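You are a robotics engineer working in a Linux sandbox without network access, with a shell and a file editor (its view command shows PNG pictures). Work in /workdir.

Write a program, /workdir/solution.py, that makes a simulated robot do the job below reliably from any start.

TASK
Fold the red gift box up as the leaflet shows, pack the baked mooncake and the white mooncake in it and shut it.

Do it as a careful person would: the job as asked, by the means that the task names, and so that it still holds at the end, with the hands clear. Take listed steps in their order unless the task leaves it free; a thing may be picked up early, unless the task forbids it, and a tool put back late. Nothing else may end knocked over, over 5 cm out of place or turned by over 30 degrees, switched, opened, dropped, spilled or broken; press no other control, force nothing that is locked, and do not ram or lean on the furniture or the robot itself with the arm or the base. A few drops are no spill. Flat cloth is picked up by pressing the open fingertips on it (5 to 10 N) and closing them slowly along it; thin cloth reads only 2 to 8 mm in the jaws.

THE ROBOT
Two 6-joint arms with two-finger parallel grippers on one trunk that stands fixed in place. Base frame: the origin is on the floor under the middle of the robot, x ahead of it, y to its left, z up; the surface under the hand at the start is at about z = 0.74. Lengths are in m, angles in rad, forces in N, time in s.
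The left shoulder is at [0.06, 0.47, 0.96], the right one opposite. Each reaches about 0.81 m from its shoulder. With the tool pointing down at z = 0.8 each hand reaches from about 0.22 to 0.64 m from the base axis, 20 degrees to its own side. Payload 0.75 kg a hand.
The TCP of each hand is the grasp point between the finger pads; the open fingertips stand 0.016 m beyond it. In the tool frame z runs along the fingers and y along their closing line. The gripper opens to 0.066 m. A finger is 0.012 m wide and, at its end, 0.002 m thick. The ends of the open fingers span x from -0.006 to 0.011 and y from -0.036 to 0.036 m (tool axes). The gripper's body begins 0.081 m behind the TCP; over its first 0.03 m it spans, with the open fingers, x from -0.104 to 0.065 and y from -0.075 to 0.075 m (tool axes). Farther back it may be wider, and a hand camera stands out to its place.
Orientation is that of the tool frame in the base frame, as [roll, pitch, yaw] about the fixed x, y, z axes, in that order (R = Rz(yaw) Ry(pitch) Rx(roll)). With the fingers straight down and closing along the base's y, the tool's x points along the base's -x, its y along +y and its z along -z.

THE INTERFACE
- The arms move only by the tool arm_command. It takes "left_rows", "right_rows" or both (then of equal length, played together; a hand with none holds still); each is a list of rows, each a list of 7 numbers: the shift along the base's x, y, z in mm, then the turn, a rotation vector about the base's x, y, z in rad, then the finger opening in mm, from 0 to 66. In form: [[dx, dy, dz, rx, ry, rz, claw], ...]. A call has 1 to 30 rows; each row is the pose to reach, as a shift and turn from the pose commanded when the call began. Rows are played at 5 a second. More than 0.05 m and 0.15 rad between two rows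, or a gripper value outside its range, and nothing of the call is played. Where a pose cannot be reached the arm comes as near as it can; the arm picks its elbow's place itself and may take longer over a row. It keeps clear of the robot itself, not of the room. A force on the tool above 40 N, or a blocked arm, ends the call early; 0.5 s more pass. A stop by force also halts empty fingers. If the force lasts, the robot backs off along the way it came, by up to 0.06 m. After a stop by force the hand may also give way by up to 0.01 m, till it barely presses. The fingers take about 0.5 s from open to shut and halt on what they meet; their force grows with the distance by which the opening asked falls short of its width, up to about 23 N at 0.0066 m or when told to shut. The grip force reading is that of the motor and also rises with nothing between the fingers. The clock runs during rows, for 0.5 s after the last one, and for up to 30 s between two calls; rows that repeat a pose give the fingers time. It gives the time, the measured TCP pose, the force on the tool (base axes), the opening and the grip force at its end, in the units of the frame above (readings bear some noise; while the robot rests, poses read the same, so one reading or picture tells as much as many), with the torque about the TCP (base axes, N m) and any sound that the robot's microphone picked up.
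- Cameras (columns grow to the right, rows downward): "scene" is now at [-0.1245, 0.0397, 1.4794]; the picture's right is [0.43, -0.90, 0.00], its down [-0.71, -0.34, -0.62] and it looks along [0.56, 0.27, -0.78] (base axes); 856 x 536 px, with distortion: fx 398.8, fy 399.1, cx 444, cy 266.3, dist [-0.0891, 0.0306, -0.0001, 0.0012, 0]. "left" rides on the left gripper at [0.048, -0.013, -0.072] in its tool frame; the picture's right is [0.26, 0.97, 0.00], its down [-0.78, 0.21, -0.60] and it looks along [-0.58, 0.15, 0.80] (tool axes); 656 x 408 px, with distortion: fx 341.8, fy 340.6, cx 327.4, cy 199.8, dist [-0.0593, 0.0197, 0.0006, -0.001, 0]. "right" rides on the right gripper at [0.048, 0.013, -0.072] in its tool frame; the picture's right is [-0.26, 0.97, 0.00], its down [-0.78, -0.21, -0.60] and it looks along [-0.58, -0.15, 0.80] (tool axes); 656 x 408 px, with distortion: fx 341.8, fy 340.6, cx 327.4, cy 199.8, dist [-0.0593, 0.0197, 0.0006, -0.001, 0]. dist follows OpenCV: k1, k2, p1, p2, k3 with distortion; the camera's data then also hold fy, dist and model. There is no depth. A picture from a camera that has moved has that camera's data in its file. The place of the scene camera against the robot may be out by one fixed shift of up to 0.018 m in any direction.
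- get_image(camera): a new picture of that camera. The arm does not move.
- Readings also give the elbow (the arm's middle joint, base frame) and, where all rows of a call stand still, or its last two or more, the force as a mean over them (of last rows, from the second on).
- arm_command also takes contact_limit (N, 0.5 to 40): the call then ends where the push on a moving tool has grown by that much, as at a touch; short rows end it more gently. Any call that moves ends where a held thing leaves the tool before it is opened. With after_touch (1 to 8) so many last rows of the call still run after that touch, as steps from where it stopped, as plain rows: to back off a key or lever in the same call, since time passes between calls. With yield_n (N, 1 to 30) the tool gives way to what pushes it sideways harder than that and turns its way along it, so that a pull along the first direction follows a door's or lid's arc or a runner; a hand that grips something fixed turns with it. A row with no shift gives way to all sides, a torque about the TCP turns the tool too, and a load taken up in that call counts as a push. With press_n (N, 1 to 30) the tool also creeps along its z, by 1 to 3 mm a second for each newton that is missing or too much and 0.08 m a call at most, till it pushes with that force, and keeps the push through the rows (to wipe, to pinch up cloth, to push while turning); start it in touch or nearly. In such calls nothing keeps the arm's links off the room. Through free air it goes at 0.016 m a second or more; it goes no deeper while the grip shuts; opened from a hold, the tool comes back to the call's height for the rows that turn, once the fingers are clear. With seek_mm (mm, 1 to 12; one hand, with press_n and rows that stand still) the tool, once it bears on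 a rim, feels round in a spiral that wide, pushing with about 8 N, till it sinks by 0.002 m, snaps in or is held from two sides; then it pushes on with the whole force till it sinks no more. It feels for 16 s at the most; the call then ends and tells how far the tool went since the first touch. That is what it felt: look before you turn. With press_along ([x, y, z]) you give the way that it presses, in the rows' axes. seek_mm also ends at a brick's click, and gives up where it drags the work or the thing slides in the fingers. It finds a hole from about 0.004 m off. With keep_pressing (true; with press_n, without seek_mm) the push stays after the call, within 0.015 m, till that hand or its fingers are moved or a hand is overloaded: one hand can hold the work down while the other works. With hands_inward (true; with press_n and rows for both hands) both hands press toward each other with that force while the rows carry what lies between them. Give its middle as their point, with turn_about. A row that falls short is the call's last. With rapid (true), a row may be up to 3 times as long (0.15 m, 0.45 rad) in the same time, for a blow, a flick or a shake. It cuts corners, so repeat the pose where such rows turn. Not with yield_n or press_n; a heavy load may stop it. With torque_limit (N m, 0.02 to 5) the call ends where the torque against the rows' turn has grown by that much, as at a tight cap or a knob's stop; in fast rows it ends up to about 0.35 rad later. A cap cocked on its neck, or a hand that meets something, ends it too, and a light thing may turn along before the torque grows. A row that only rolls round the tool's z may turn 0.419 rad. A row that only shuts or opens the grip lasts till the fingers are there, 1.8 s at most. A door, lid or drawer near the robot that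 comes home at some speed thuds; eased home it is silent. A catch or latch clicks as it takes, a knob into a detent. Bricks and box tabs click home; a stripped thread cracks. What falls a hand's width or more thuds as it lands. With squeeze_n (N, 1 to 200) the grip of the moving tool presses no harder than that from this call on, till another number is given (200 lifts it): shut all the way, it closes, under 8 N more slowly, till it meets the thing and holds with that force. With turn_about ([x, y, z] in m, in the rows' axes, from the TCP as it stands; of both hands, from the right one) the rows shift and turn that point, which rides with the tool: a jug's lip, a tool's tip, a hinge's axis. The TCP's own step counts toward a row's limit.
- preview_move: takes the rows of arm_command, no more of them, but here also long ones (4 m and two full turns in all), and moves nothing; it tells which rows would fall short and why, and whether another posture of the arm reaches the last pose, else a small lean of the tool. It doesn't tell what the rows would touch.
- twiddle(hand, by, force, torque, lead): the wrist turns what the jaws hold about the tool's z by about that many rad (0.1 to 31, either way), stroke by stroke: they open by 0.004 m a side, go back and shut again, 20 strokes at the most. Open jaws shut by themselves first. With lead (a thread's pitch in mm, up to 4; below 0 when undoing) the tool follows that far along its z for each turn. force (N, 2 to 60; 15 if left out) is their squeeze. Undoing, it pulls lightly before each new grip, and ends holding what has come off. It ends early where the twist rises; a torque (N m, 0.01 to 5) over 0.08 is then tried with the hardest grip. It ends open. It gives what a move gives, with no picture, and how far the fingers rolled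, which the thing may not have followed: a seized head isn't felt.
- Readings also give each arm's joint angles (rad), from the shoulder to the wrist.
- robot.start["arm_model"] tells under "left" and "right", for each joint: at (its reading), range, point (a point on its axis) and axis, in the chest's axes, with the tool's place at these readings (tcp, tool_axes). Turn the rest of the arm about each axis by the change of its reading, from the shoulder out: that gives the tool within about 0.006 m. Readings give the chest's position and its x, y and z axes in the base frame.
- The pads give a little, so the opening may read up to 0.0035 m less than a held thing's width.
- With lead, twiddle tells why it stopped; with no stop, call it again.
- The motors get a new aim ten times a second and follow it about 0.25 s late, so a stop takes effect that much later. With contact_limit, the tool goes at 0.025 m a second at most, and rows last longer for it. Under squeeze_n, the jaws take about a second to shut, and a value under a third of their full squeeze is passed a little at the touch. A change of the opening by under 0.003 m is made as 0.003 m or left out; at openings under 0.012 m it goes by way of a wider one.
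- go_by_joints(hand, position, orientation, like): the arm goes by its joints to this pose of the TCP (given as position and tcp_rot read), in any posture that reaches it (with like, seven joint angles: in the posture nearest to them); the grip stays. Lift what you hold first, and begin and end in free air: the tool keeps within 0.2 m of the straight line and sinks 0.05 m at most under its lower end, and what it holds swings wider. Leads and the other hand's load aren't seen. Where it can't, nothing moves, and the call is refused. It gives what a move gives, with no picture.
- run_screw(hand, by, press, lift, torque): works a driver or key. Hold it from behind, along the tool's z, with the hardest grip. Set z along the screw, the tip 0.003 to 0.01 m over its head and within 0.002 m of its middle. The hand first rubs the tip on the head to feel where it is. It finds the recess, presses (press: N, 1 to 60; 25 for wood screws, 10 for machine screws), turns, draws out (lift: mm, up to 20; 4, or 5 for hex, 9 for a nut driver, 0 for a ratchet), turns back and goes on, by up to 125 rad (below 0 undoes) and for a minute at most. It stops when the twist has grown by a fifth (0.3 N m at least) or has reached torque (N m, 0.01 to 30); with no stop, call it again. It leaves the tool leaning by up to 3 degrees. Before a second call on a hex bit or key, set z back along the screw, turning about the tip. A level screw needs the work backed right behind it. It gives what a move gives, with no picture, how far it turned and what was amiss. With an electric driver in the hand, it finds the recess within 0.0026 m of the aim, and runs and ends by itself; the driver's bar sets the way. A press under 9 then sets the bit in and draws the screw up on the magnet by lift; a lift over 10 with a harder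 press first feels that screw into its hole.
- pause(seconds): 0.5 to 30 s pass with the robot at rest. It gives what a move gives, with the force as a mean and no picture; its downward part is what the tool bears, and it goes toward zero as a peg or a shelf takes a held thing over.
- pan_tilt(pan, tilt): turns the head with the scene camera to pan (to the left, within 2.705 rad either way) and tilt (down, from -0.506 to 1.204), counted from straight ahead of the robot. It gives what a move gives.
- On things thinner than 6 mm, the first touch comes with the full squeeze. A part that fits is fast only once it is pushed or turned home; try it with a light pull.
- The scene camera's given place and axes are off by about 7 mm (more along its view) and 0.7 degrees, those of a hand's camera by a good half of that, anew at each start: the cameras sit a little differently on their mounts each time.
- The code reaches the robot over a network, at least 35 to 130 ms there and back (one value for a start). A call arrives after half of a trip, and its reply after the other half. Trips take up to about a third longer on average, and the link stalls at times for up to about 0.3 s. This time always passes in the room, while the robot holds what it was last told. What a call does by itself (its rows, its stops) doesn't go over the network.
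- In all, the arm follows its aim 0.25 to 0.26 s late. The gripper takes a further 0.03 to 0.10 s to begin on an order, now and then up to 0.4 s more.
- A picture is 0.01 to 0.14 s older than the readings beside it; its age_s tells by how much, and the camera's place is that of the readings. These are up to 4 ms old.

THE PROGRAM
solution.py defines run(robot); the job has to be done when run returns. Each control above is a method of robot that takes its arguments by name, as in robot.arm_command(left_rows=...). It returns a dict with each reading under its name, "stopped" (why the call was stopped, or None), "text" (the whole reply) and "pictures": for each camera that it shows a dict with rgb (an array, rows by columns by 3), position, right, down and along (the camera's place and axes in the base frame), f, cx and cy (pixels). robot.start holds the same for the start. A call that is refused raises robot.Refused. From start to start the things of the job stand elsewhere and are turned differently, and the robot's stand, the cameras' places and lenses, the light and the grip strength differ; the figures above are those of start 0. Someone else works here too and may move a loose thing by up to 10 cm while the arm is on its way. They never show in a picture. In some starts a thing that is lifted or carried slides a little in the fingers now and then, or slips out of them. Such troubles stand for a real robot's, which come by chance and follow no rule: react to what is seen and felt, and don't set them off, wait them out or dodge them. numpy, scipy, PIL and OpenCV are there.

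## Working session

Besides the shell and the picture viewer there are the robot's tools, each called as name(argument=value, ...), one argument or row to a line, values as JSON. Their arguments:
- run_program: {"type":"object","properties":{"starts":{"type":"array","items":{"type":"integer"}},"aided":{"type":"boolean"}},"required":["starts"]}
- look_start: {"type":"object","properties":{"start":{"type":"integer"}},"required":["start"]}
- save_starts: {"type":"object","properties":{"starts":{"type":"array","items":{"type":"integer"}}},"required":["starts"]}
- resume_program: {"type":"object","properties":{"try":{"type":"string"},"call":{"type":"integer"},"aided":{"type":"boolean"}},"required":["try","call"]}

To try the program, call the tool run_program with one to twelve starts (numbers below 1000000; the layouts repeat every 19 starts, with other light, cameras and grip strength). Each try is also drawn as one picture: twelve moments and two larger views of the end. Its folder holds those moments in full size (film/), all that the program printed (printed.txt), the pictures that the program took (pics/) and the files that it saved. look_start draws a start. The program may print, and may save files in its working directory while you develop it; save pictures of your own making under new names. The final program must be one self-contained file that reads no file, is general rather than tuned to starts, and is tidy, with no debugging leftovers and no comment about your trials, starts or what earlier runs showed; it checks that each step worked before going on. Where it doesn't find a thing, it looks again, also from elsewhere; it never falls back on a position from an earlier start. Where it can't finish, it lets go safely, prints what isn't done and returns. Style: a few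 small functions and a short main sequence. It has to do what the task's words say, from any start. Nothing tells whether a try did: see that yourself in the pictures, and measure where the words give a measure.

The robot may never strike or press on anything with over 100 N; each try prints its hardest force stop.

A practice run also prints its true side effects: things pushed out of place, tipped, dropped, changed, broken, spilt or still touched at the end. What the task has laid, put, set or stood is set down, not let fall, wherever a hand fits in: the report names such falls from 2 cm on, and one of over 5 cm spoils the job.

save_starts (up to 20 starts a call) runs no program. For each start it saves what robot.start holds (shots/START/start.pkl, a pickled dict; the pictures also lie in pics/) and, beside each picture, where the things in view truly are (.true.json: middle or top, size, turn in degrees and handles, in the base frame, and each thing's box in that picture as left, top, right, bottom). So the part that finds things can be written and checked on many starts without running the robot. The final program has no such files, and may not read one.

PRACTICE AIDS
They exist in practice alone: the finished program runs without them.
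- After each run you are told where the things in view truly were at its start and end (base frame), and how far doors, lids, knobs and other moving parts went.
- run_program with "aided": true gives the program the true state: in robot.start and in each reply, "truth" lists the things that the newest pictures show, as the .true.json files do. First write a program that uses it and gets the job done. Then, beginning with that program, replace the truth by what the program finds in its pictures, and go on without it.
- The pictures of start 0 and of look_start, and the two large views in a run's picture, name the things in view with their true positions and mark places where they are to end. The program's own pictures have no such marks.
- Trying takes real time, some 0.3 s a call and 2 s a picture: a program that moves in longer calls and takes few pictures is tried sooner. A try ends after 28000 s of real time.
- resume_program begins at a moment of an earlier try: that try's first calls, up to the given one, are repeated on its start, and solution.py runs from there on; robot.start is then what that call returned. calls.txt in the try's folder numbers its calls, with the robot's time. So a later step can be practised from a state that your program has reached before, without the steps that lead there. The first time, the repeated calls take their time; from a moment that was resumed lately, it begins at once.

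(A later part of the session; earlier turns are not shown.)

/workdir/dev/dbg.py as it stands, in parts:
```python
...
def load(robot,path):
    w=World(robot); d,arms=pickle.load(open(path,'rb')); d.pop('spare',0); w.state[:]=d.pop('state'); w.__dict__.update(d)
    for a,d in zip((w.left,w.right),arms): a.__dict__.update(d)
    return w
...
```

View /workdir/runs/084_start7/film.png

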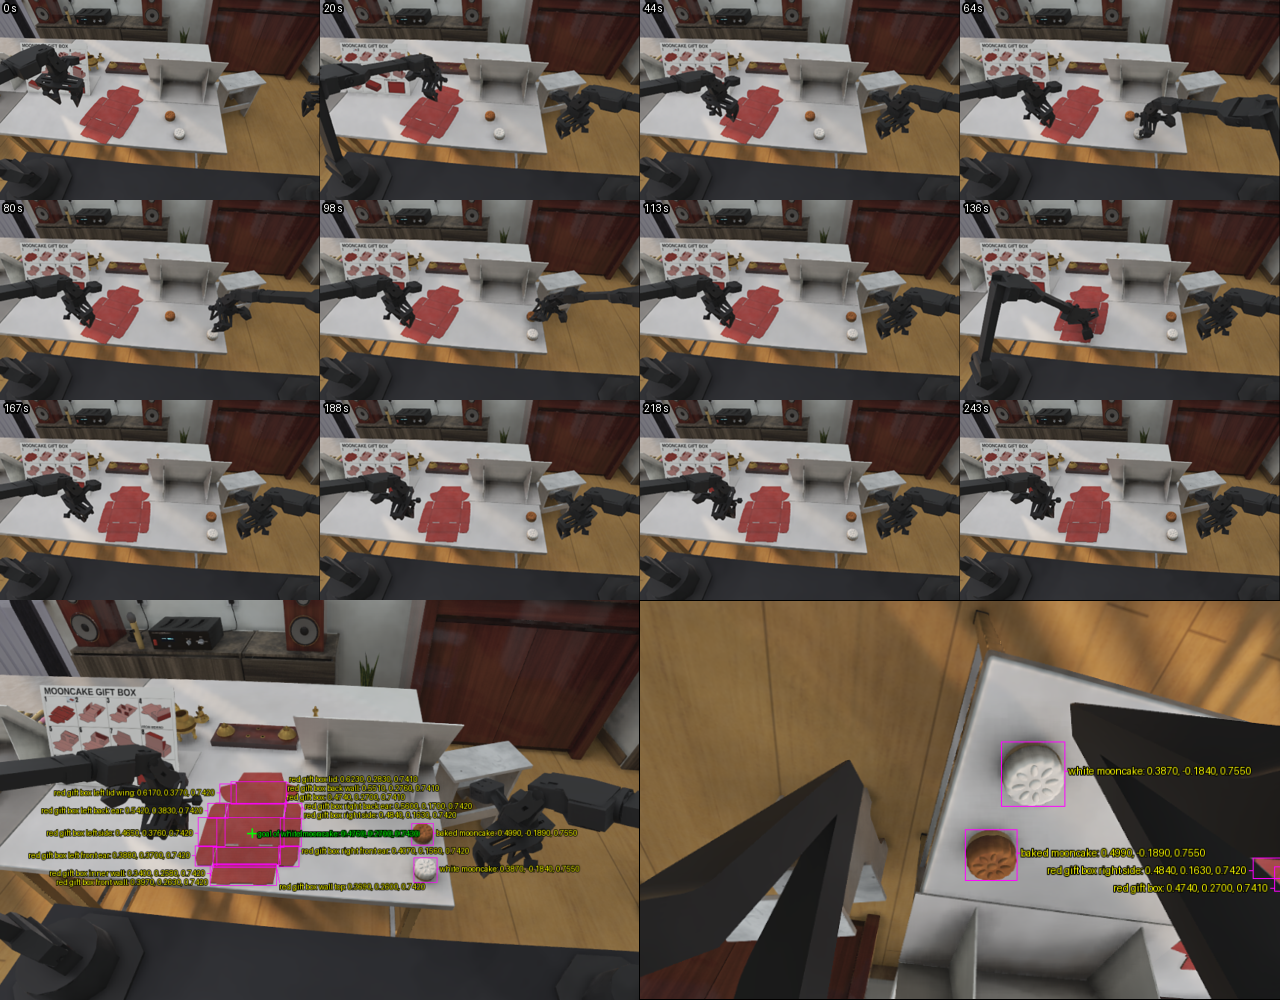

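```bash
cd /workdir; for s in 083_start5 083_start13 084_start0 084_start1 084_start5 084_start7 084_start9 084_start17; do echo "# $s"; grep -h "   drag\|TROUBLE\|^==" runs/$s/printed.txt | sed 's/ (the readings.*one//; s/cpu.*//; s/ \[[ 0-9.]*74[12]\.\]//' | cut -c1-150 | awk '/^==/{printf "%s ",$2; next}{print}' | uniq | head -32; done; ls dev/old; grep -n "def " dev/old/steps*.py | grep -i "drag\|turn\|slide\|twist"
```

```text
# 083_start5
0 TROUBLE get_bearings () the right hand does not see the box |  box -92 t0
TROUBLE get_bearings () the right hand does not see the box |  box -92 t0
# 083_start13
0 1 TROUBLE lay_out () the right arm stopped short: stopped in row 11 (right hand): the held thing left the tool; the commanded pose is now the measured o
   drag [-120.  -84.] [441.7 264.3] 71.0 -> [456.3 281.9] 80.2  box 80 t0
   drag [-48. -12.] [408.3 269.9] 80.2 -> [410.6 270. ] 79.9  box 80 t0
   drag [48. 60.] [407.6 269. ] 47.5 -> [408.9 267.5] 50.1  box 50 t0
   drag [36. 24.] [407.6 265.3] 30.4 -> [410.5 265.3] 32.1  box 32 t0
   drag [ 36. -84.] [400.5 168.5] 12.9 -> [405.1 171.2] 14.4  box 14 t0
   drag [-12. -12.] [393.1 159.2] 14.4 -> [396.6 158.8] 13.5  box 14 t0
   drag [  40.8 -106.8] [405.  50.] 1.4 -> [411.   52.6] 3.8  box 4 t0
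2 
# 084_start0
0 1 TROUBLE lay_out () the baked cake is not where it should be |  box 141 t0
   drag [-14.6 -24.7] [396. 232.] 140.8 -> [396.7 230.6] 140.6  box 141 t0
   drag [40.3 -3.6] [432. 246.] 124.2 -> [430.3 241.2] 123.5  box 124 t0
   drag [50.6  2.7] [477. 260.] 106.1 -> [475.4 257.6] 105.2  box 106 t0
   drag [10.6  2.4] [486. 260.] 105.2 -> [485.8 257.1] 104.8  box 105 t0
   drag [-136.6  -18.8] [360. 260.] 86.0 -> [374.7 261.3] 82.0  box 83 t0
   drag [10.  57.5] [360. 274.] 62.5 -> [358.5 269.8] 65.5  box 66 t0
   drag [-7.5  4.2] [351. 274.] 65.5 -> [351.9 275.8] 65.7  box 66 t0
   drag [ 41.2 -10.8] [306. 204.] 18.4 -> [300.3 202.7] 19.3  box 20 t0
   drag [ 111.8 -148.1] [369.  50.] 0.4 -> [362.3  53.8] 2.0  box 2 t0
2    drag [  6.8 120.8] [369. 174.] 1.9 -> [365.4 149.2] 0.5  box 1 t0
3    drag [  17.3 -114.8] [378.  50.] -0.3 -> [382.  55.] -1.5 9 box -1 t0
   drag [-32.   0.] [350.  55.] -1.5 -> [356.   55.2] -1.5 9 box -1 t0
   drag [-16.   0.] [340.   55.2] -1.5 -> [345.7  57. ] -1.5 9 box -1 t0
4    drag [ 45.9 101.3] [387. 160.] -0.9 -> [383.4 141.3] 2.0 =9 box 2 t0
   drag [ -4.9 -91.9] [378.  50.] 1.7 -> [386.8  57.9] 11.3 9 box 12 t0
   drag [-89.8  -7.9] [297.  50.] 11.3 -> [304.5  48.7] 10.5 9 box 11 t0
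   drag [111.6   8.4] [387.  50.] -1.4 -> [385.3  44. ] 2.4 =9 box 3 t0
5    drag [-9.8  4. ] [378.  50.] 1.8 -> [380.  50.] 2.3 =9 box 3 t0
6    drag [ 5.7 14.1] [387.  64.] 2.5 -> [384.   61.1] 2.5 =9 box 3 t0
7    drag [ 13.2 -11.5] [396.  50.] 2.5 -> [396.5  46.8] 2.5 =9 box 3 t0
8    drag [-16. -28.] [380.1  18.4] 2.6 -> [384.2  22.4] 3.7 85 box 4 t0
9    drag [12.2 26.8] [396.  50.] 3.3 -> [391.9  43.2] 2.9 82 box 3 t0
10 11    drag [ 19.8 112. ] [405. 160.] 3.0 -> [406.4 149.1] 2.0  box 2 t0
12 13    drag [  0. -28.] [399.5 121.3] 2.8 -> [406.2 124.2] 2.6 15 box 3 t0
14    drag [ -17.7 -179.8] [387. -56.] 2.4 -> [402.  -47.5] 5.4 15 box [406. -49. 742.] 6 t0
   drag [-15.  -22.5] [387. -70.] 5.4 -> [393.8 -69.6] 6.7 15 box [397. -69. 742.] 7 t0
15 TROUBLE crease ('wing-',) no room to turn the box | flap=14 wing+=100 wing-=15 box [398. -69. 742.] 9 t0
   drag [ -6.6 -16.8] [387. -84.] 8.2 -> [388.7 -77.9] 7.9 15 box [392. -80. 741.] 8 t0
16 TROUBLE crease ('flap',) no room to turn the box | flap=14 wing+=100 wing-=98 box [393. -77. 742.] 9 t0
TROUBLE crease ('flap',) no room to turn the box | flap=14 wing+=100 wing-=98 box [393. -77. 742.] 9 t0
TROUBLE crease ('flap',) no room to turn the box | wing-=98 box [393. -77. 742.] 9 t0
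# 084_start1
0 1 TROUBLE lay_out () the white cake is not in the fingers |  box -101 t0
TROUBLE lay_out () the white cake is not where it should be |  box -101 t0
# 084_start5
0 1    drag [ 89.5 -49. ] [432. 288.] -91.7 -> [433.2 290.2] -90.4  box -90 t0
TROUBLE lay_out () the left arm stopped short: stopped in row 17 (left hand): the force on the tool passed its limit at 40 N |  box -76 t0
   drag [-146.6  -22.8] [297. 232.] -76.7 -> [337.  240.4] -76.5  box -76 t0
   drag [-40.   -8.4] [297. 232.] -76.5 -> [307.3 234.3] -76.7  box -76 t0
   drag [ 25.  -94.4] [324. 162.] -57.5 -> [321.5 177.4] -61.7  box -61 t0
   drag [  5.6 -89.7] [315. 106.] -41.8 -> [313.5 115.5] -44.4  box -44 t0
   drag [104.3 -65.7] [369.  50.] -2.8 -> [362.2  46.4] -2.1  box -2 t0
2    drag [ 11.3 128. ] [378. 174.] -2.0 -> [370.4 139.6] -5.1  box -5 t0
   drag [ 7.6 48.4] [378. 188.] -5.1 -> [375.3 181.1] -4.8  box -4 t0
   drag [ -5.7 -15.5] [369. 174.] -6.4 -> [370.7 174.9] -6.4 5 box -6 t0
3    drag [ 6.4 -8.4] [378. 174.] -7.5 -> [378.5 176.1] -7.4 8 box -7 t0
   drag [  -4.  -100.3] [369.  78.] -7.2 -> [370.9  76.8] -7.8 9 box -7 t0
   drag [-16.   0.] [354.9  76.8] -7.8 -> [358.1  77.4] -7.7 9 box -7 t0
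4    drag [39.2 85.6] [387. 160.] 0.2 -> [382.  157.9] 3.7 =9 box 4 t0
   drag [  4.1 -95.2] [387.  50.] 3.6 -> [393.2  52.7] 3.0 =9 box 4 t0
5    drag [-7.  -1.1] [387.  50.] 2.4 -> [388.3  51.3] 2.7 =9 box 3 t0
   drag [  0. -28.] [388.3  23.3] 2.7 -> [392.5  25.5] 3.2 91 box 4 t0
6    drag [ 3.4 27.3] [396.  50.] 1.7 -> [394.4  43.7] 2.1 90 box 2 t0
7 8 9 10 11    drag [ 18.2 110.4] [405. 160.] 2.9 -> [403.6 140. ] 5.7 94 box 6 t0
   drag [-7.6 20. ] [396. 160.] 5.7 -> [396.5 155.1] 4.9 94 box 5 t0
12 13 14    drag [   9.4 -224.1] [396. -70.] 6.1 -> [408.5 -52.8] 8.2 15 box [416. -50. 742.] 9 t0
   drag [-48.5 -17.2] [360. -70.] 8.2 -> [378.6 -65.8] 12.0 5 box [385. -64. 742.] 13 t0
TROUBLE crease ('wing+',) no room to turn the box | bear+=91 bear-=92 fear-=90 flap=14 inner=86 side+=90 side-=90 top=93 wing+=18 wing-=15 box [385. -
TROUBLE crease ('wing+',) no room to turn the box | bear+=91 bear-=92 fear+=90 fear-=90 flap=14 front=90 inner=86 side+=90 side-=90 top=93 box [385. -
TROUBLE crease ('wing+',) no room to turn the box | bear+=91 bear-=92 fear-=90 flap=14 front=90 inner=86 side+=90 side-=90 top=93 wing-=15 box [385. -
# 084_start7
0 1    drag [  7.2 -72.3] [468. 288.] -104.5 -> [467.8 292.4] -88.6  box -90 t0
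   drag [  0.2 -18.4] [468. 274.] -88.6 -> [469.7 277.1] -84.1  box -85 t0
TROUBLE lay_out () the left arm stopped short: stopped in row 7 (left hand): the force on the tool passed its limit at 40 N |  box -85 t0
TROUBLE lay_out () the left arm stopped short: stopped in row 6 (left hand): the force on the tool passed its limit at 40 N |  box -85 t0
TROUBLE lay_out () the left arm stopped short: stopped in row 7 (left hand): the force on the tool passed its limit at 40 N |  box -85 t0
TROUBLE lay_out () the left arm stopped short: stopped in row 6 (left hand): the force on the tool passed its limit at 43 N |  box -85 t0
# 084_start9
0 1    drag [-7.5 22.6] [405. 246.] 85.1 -> [403.3 243.3] 85.2  box 85 t0
   drag [23.6 77.2] [405. 274.] 65.6 -> [401.8 261.8] 70.5  box 70 t0
   drag [ 45.5 -17.8] [360. 176.] 22.1 -> [358.  173.1] 22.6  box 22 t0
   drag [  92.2 -117.3] [405.  50.] 2.6 -> [406.3  51.8] 5.2  box 5 t0
2    drag [ -0.5 109. ] [405. 160.] 4.9 -> [400.8 159.5] 6.2  box 6 t0
3    drag [   5.  -100.7] [405.  50.] 5.5 -> [404.1  49.3] 6.5 =9 box 6 t0
4    drag [  2.5 113.9] [405. 160.] 7.1 -> [404.8 143.1] 10.7 9 box 10 t0
   drag [  0.2 -11.1] [405. 132.] 10.7 -> [408.6 132.7] 10.2 9 box 10 t0
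TROUBLE crease ('side-',) the left arm stopped short: stopped in row 5 (left hand): the force on the tool passed its limit at 43 N | bear+=-41 side+=9
TROUBLE crease ('side-',) the left arm stopped short: stopped in row 5 (left hand): the force on the tool passed its limit at 42 N | bear+=-41 side+=9
TROUBLE crease ('side-',) the left arm stopped short: stopped in row 4 (left hand): the force on the tool passed its limit at 43 N | bear+=-41 side+=9
# 084_start17
0 1    drag [-81.2 -45.2] [333. 204.] 156.5 -> [340.  208.4] 160.2  box 160 t0
   drag [ -7.  -32.4] [333. 176.] 160.2 -> [331.8 175. ] 161.5  box 161 t0
TROUBLE lay_out () the box is not where it was |  box 161 t0
TROUBLE lay_out () the left arm stopped short: stopped in row 4 (left hand): the force on the tool passed its limit at 44 N |  box 161 t0
TROUBLE lay_out () the left arm stopped short: stopped in row 4 (left hand): the force on the tool passed its limit at 50 N |  box 161 t0
TROUBLE lay_out () the left arm stopped short: stopped in row 5 (left hand): the force on the tool passed its limit at 49 N |  box 161 t0
arm.py
base0.py
base1.py
base2.py
box.py
cakes.py
dbg.py
e1.py
e10.py
e11.py
e12.py
e13.py
e14.py
e15.py
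e16.py
e17.py
e18.py
e19.py
e2.py
e20.py
e21.py
e22.py
e23.py
e24.py
e25.py
e26.py
e27.py
e28.py
e29.py
e3.py
e30.py
e31.py
e32.py
e33.py
e34.py
e35.py
e36.py
e37.py
e38.py
e39.py
e4.py
e40.py
e41.py
e42.py
e43.py
e44.py
e45.py
e46.py
e5.py
e6.py
e7.py
e8.py
e9.py
fake.py
find.py
fitlag.py
geo.py
geom.py
k.py
kin.py
looks.py
mont.py
plot.py
relook.py
show.py
steps.py
steps_v5.py
util.py
vis.py
world.py
x1.py
x2.py
dev/old/steps.py:63:def berth(world, wish, turn):
dev/old/steps.py:79:def twists(world, turn):
dev/old/steps.py:119:def slide(world, y):
dev/old/steps.py:301:def turn_ear(world, arm, name, how, end, inside):
dev/old/steps_v5.py:51:def drag(world, goal, spots):
dev/old/steps_v5.py:244:def turn_ear(world, arm, name, how, end, inside):
```

```bash
cd /workdir; sed -n 76,150p dev/old/steps.py; for d in runs/07[4-9]_* runs/08[0-2]_*; do echo "# $d"; grep -h -i "twist\|   slide\|   drag\|  turn" $d/printed.txt | head -7 | cut -c1-170; done 2>/dev/null | head -60
```

```text
    return world.place + (*shifts[cost.argmin()], np.radians(turn))


def twists(world, turn):
    """Ways of pressing both open fingertips on a small panel, so that the box follows when the hand turns."""
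    spots = [((0, 149), heading) for heading in range(0, 360, 45)]
    spots += [((107 * s, 0), heading - 0.4 * turn) for s, name in ((1, 'side+'), (-1, 'side-')) for heading in (90, 270)
              if world.angles[name] < 3]
    moves = []
    for arm, (spot, heading), tilt in product(world.arms, spots, (0, -20, 20, -35, 35)):
        point, heading = apply(world.box(), (*spot, CARD)), heading + np.degrees(world.place[2])
        R = rot(rot(Z, heading) @ X, tilt) @ lean(0, 0, heading)
        moves.append(Move(arm, [(fingertip(R, point, 0, 66), 66)], abs(tilt) / 150, point=point))
    return moves


def stroke(world, goal):
    """Slide and turn the box toward this place under pressed fingertips. The card follows about half of a turn."""
    turn, moves = np.degrees(goal[2] - world.place[2]), []
    presses = twists(world, turn) if turn else holds(world, [(0, 0), (0, 30), (0, -30), (0, 149)])
    for move in world.rank(presses, world.obstacles()):
        (T, gap), shift = move.path[0], apply(world.box(goal) @ inv(world.box()), move.point) - move.point
        step = np.r_[shift, 0, 0, np.radians(turn / 0.55 + 8 * np.sign(turn))]
        move.path = [(nudge(move.point, share * step) @ T, gap) for share in np.linspace(0, 1, 4)]
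        if min(apply(T, TIP + Y * s * gap / 2)[0] for T, _ in move.path for s in (1, -1)) > world.edge + 25:
            move.penalty += move.cost / 2
            moves.append(move)
    move = best(world, moves, world.obstacles(list(PANELS)), 'slide the box')
    world.park(world.other(move.arm))
    hold(world, move, 13)
    move.arm.follow([(T, gap, -13 * Z) for T, gap in move.path[1:]], 8 if turn else 12)
    lag = (move.arm.aim - move.arm.pose())[:3, 3] * (1, 1, 0)
    print('   lag',lag)
    move.arm.follow([(frame(p=lag) @ move.arm.aim, None, -13 * Z), (frame(p=lag / 2) @ move.arm.aim,)], 7)
    move.arm.rise(70)
    world.loosen(2 + np.linalg.norm(goal[:2] - world.place[:2]) / 20, 2)
    world.place[:] = goal
    swing = np.r_[np.cross(Z, world.box()[:3, 3] - apply(move.arm.aim, TIP))[:2], 1] * np.radians(turn) * 0.3
    world.spread[24:, 24:] += np.outer(swing, swing)
    world.inspect(move.arm)
    print('   stroke %.0f'%turn,goal[:2],'%.1f'%np.degrees(goal[2]),'->',world.place[:2],'%.1f'%np.degrees(world.place[2]),tstr(move.arm.reply)[-28:])


def slide(world, y):
    """Bring the box, square to the robot, to this distance to the left."""
    for _ in range(20):
        askew = np.degrees(wrapped(world.place[2]))
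        turn = -np.clip(askew, -28, 28) * (abs(askew) > 9)
        goal = berth(world, np.array([WORK_X, y]), turn)
        if not turn and abs(goal - world.place)[0] < 11 and abs(goal - world.place)[1] < 18:
            return
        stroke(world, goal)
    raise Trouble('the box does not slide')


def best(world, moves, obstacles, what):
    moves = world.rank(moves, obstacles)
    if not moves:
        raise Trouble(f'no room to {what}')
    NOTE(what, moves[0])
    return moves[0]


def on_flap(hinge, length, how, angle, gap=66, bite=0.0):
    """The pose with the finger at the lower edge of a flap at this angle, its tip reaching so far past that edge."""
    R, finger, along = how
    out, up = rot(-Y, angle) @ X, rot(-Y, angle) @ Z
    face = unit(hinge[:3, :3].T @ R @ (0, finger * 0.09, -1) * (1, 0, 1))
    point = length * out - CARD / 2 * up + along * Y - bite * (face if face[0] < out[0] else out)
    return fingertip(R, apply(hinge, point), finger, gap)


def arc(hinge, length, how, start, end):
    """The way of a finger that pushes a flap over by its face."""
    path = []
# runs/074_start16
    slide(world, LID_Y)
# runs/075_start16
# runs/076_start16
# runs/077_start16
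# runs/078_start16
# runs/079_start16
# runs/080_start16
# runs/081_start16
# runs/082_start16
```

```bash
cd /workdir; grep -v "^search\|^survey" runs/084_start1/printed.txt | cut -c1-170 | sed -n 8,40p; ls runs/084_start1/pic*.pkl; grep -B3 -A6 "not where it should" runs/084_start0/printed.txt | cut -c1-170 | head -14; head -8 runs/084_start0/printed.txt | cut -c1-220; cat dev/looks.py; cat dev/fake.py; cat dev/ff.sh
```

```text
front 298.0 0.40 0.13
== 1 lay_out t=50 cpu 6 wall 44
  plan cake | r cost 0.85 tilt 30 az -110 cam 70
cake True 0.94 0.00
   cake baked [493.5  52.5 740. ] seen [491.8  58.9 740. ] true [492.  55. 755.]
   grip 52.1 2.1 height 12.0
   grip 52.1 2.9 true [ 389. -191.  759.]
cake True 0.95 0.24
   cake baked [ 391. -180.  740.] seen [ 389.6 -183.7  740. ] true [ 389. -191.  755.]
  plan cake | r cost 0.48 tilt 30 az -90 cam 90
cake False 0.88 0.29
   cake white [372.4  55.8 740. ] seen [374.4  62.2 740. ] true [375.  58. 755.]
   grip 0.6 0.1 height 12.0
TROUBLE lay_out () the white cake is not in the fingers |  box [438. 278. 741.] -101 t0
cake True 0.98 0.58
cake False 0.89 0.40
  plan cake | r cost 0.58 tilt 30 az -110 cam -110
cake False 0.63 0.27
   cake white [345.2 106.1 740. ] seen None true [348. 108. 755.]
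TROUBLE lay_out () the white cake is not where it should be |  box [438. 278. 741.] -101 t0
cake True 0.98 0.55
cake False 0.90 0.40
  plan cake | r cost 0.58 tilt 30 az -110 cam -110
cake False 0.63 0.25
   cake white [345.3 106.1 740. ] seen None true [348. 108. 755.]
TROUBLE lay_out () the white cake is not where it should be |  box [438. 278. 741.] -101 t0
cake True 0.98 0.56
cake False 0.89 0.40
  plan cake | r cost 0.58 tilt 30 az -110 cam -110
cake False 0.66 0.26
   cake white [345.2 106.2 740. ] seen None true [348. 108. 755.]
TROUBLE lay_out () the white cake is not where it should be |  box [438. 278. 741.] -101 t0
Not done (the white cake is not where it should be): lay_out, lift_edge top, crease side+, crease side-, fold_ear fear+, fold_ear bear+, fold_ear fear-, fold_ear bear-, c
runs/084_start1/pic011.pkl
runs/084_start1/pic012.pkl
runs/084_start1/pic013.pkl
runs/084_start1/pic014.pkl
runs/084_start1/pic015.pkl
runs/084_start1/pic016.pkl
runs/084_start1/pic018.pkl
runs/084_start1/pic020.pkl
runs/084_start1/pic022.pkl
  plan cake | r cost 0.57 tilt 15 az -170 cam -170
cake True 0.55 0.00
   cake baked [429.7 -14.5 740. ] seen None true [396. -24. 755.]
TROUBLE lay_out () the baked cake is not where it should be |  box [414. 255. 741.] 141 t0
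search ['1.11 450 275 140', '0.96 400 215 -40']
cake True 0.98 0.44
cake False 0.93 0.45
survey (np.float64(450.0), np.float64(275.0), np.float64(2.443460952792061)) {'baked': array([429.7, -14.5, 740. ]), 'white': array([ 437.8, -177.4,  740. ])}
  plan cake | r cost 0.54 tilt 15 az -90 cam 90
cake True 0.87 0.00
== 0 get_bearings t=5 cpu 1 wall 3
search ['1.11 450 275 140', '0.96 400 215 -40']
cake True 0.98 0.42
cake False 0.89 0.47
survey (np.float64(450.0), np.float64(275.0), np.float64(2.443460952792061)) {'baked': array([429.7, -14.5, 740. ]), 'white': array([ 442.8, -121.7,  740. ])}
mount left [-2.3  0.2 -2. ]
calib left [True, True, True, True, True] [-0.5  0.3  0.1 -0.8  2.   0.4] [6.2 3.1 3.4] [409.3 254.3] 140.1  box [414. 255. 741.] 141 t0
mount right [ 6.7 -2.   7.4]
import sys,glob,cv2,numpy as np
d=sorted(glob.glob(f'/workdir/runs/{int(sys.argv[1]):03d}_start'+(sys.argv[2] if sys.argv[2]!='-' else '*')))[0]
ids=[int(x) for x in sys.argv[3:]]
fs=[f'{d}/look{i:03d}.jpg' for i in ids] if ids else sorted(glob.glob(d+'/look*.jpg'))[-6:]
ims=[cv2.imread(f) for f in fs]; ims=[i for i in ims if i is not None]
c=min(len(ims),2 if len(ims)<=4 else 3)
while len(ims)%c: ims.append(ims[0]*0)
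cv2.imwrite('/tmp/a.png',np.vstack([np.hstack(ims[i:i+c]) for i in range(0,len(ims),c)]))
"""A kinematic stand-in for the robot, for checking plans offline."""
import pickle,sys,numpy as np,time
sys.path.insert(0,'/workdir'); import solution as S
from scipy.spatial.transform import Rotation
class Fake:
    Refused=RuntimeError
    def __init__(s,start=16):
        s.start=pickle.load(open(f'/workdir/shots/{start}/start.pkl','rb')); s.r=dict(s.start); s.t=0; s.n=0
    def sync(s,w):
        s.w=w
    def out(s,side,T,gap=None):
        q=S.joints(side,T); q=q+S.give(side,q,np.zeros(3)); T=S.chain(side,q)[0]
        s.r[side+'_position']=list(T[:3,3]/1000); s.r[side+'_tcp_rot']=list(Rotation.from_matrix(T[:3,:3]).as_euler('xyz'))
        s.r[side+'_joint angles']=np.insert(q*(np.array([-1,1,1,-1,1,-1]) if side=='left' else 1),2,0)
        if gap is not None: s.r[side+"_finger_gap"]=(55 if gap==42 else 52 if gap==0 and s.soft else gap)/1000
        s.n+=1; return dict(s.r)
    def go_by_joints(s,hand,position,orientation,like=None):
        s.t+=3; return s.out(hand,S.frame(Rotation.from_euler('xyz',orientation).as_matrix(),np.array(position)*1000))
    soft=False
    def arm_command(s,left_rows=None,right_rows=None,**o):
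        s.soft=o.get('squeeze_n',4 if s.soft else 0)==4
        s.r['heard']='click click' if o.get('squeeze_n')==8 else None
        for side,rows in (('left',left_rows),('right',right_rows)):
            if rows:
                p=np.zeros(7)
                for r in rows:
                    assert np.linalg.norm(np.array(r[:3])-p[:3])<50,(r,p)
                    assert (Rotation.from_rotvec(r[3:6])*Rotation.from_rotvec(p[3:6]).inv()).magnitude()<0.15,(r,p)
                    p=np.array(r)
                s.t+=len(rows)*0.2+0.6; res=s.out(side,getattr(s.w,side).command,rows[-1][6])
        return res
    def get_image(s,camera): return s.start
    def pause(s,seconds): s.t+=seconds; return dict(s.r,time_s=s.t)
def offline(start=16):
    import json
    f=Fake(start); init=S.World.__init__
    def new(self,robot): init(self,robot); robot.sync(self)
    S.World.__init__=new
    def look(self,arm,*a,**k):
        f.n+=1; f.pics+=1; self.doubt={k:2 for k in self.doubt}; self.spread[24:,24:]=np.diag([1,1,1e-4])
        for n in a:
            if n.startswith('wing'): self.angles[n]=max(self.angles[n],96) if self.angles[n]>80 else self.angles[n]
        return True
    def survey(self):
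        P=json.load(open('/workdir/dev/trueposes.json'))[start]
        t={c['name']:c for c in json.load(open(f'/workdir/shots/{start}/pics/000_scene.true.json'))['things']}
        if not self.cakes and not self.packed:
            self.place[:]=P[0]*1000,P[1]*1000,P[2]; self.cakes={n:np.array([*t[n+' mooncake']['centre'][:2],.74])*1000 for n in S.CAKES}
        self.loosen(18,4)
    f.pics=0
    S.World.look=look; S.World.survey=survey; S.Arm.view=lambda *a:None; S.DEBUGPIC=lambda *a:None; S.save=lambda *a:None
    S.search_cake=lambda v,b,around,r:around; S.table_front=lambda v:S.EDGES[start]; S.tstr=lambda o:''; S.rep=lambda *a:None
    return f
if __name__=='__main__':
    f=offline(int(sys.argv[1]) if sys.argv[1:] else 16); t=time.time()
    if sys.argv[2:]: S.LAST=int(sys.argv[2])
    S.run(f); print('sim',f.t,'calls',f.n,'pics',f.pics,'cpu',time.time()-t)
#!/bin/bash
# offline runs, condensed
cd /tmp; for s in "$@"; do timeout 500 python3 -u /workdir/dev/fake.py $s > f$s.txt 2>&1 & done; wait; for s in "$@"; do echo "## $s"; grep -h "TROUBLE\|sim \|Error\|Not done\|plan  \|plan cake\|drag\|shove \[\|== " f$s.txt | grep -v "slide the\|plan shove" | sed 's/->.*//; s/ cam [-0-9]*//g; s/ tilt [-0-9]* az [-0-9]*//g;s/ cost//g; s/lag.*\] \[/[/; s/ [a-z_]* [a-z+-]* *t=.*//; s/ [a-z_]* t=.*//; s/drag \[[^]]*\]/d/; s/shove \[[^]]*\]/s/; s/  */ /g' | awk '!/plan/ || /0\.[89]/' | cut -c1-100 | tr '\n' ';' ; echo; done
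```

```bash
cd /workdir; cat > dev/pics.py <<'E'
import sys,pickle,cv2,numpy as np
ims=[]
for a in sys.argv[1:]:
    r,s,i=a.split(':'); p,_=pickle.load(open(f'/workdir/runs/{int(r):03d}_start{s}/pic{int(i):03d}.pkl','rb'))
    im=cv2.resize(np.ascontiguousarray(p['rgb'][...,::-1]),None,fx=.65,fy=.65,interpolation=cv2.INTER_AREA); cv2.putText(im,a,(5,18),0,.55,(0,255,255),2); ims.append(im)
c=min(len(ims),3)
while len(ims)%c: ims.append(ims[0]*0)
cv2.imwrite('/tmp/a.png',np.vstack([np.hstack(ims[i:i+c]) for i in range(0,len(ims),c)]))
E
ls runs/084_start0/pic*.pkl | head -12 | tr '\n' ' '; sed -n 9,12p runs/084_start0/printed.txt | cut -c1-200;  python3 dev/pics.py 84:1:12 84:1:13 84:1:16 84:1:18 84:0:$(ls runs/084_start0/pic*.pkl | sed -n 6p | sed 's/.*pic0*//; s/.pkl//') 84:1:14
```

```text
runs/084_start0/pic010.pkl runs/084_start0/pic011.pkl runs/084_start0/pic012.pkl runs/084_start0/pic013.pkl runs/084_start0/pic014.pkl runs/084_start0/pic015.pkl runs/084_start0/pic016.pkl runs/084_start0/pic018.pkl runs/084_start0/pic019.pkl runs/084_start0/pic020.pkl runs/084_start0/pic021.pkl runs/084_start0/pic022.pkl calib right [True, True] [-1.  -0.5 -0.3  3.   0.9 -1.1] [-1.4  1.6 -2.9] [411.8 255.5] 140.8  box [414. 255. 741.] 141 t0
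front 196.0 0.40 0.08
== 1 lay_out t=51 cpu 6 wall 50
  plan cake | r cost 0.36 tilt 0 az -180 cam 90
```

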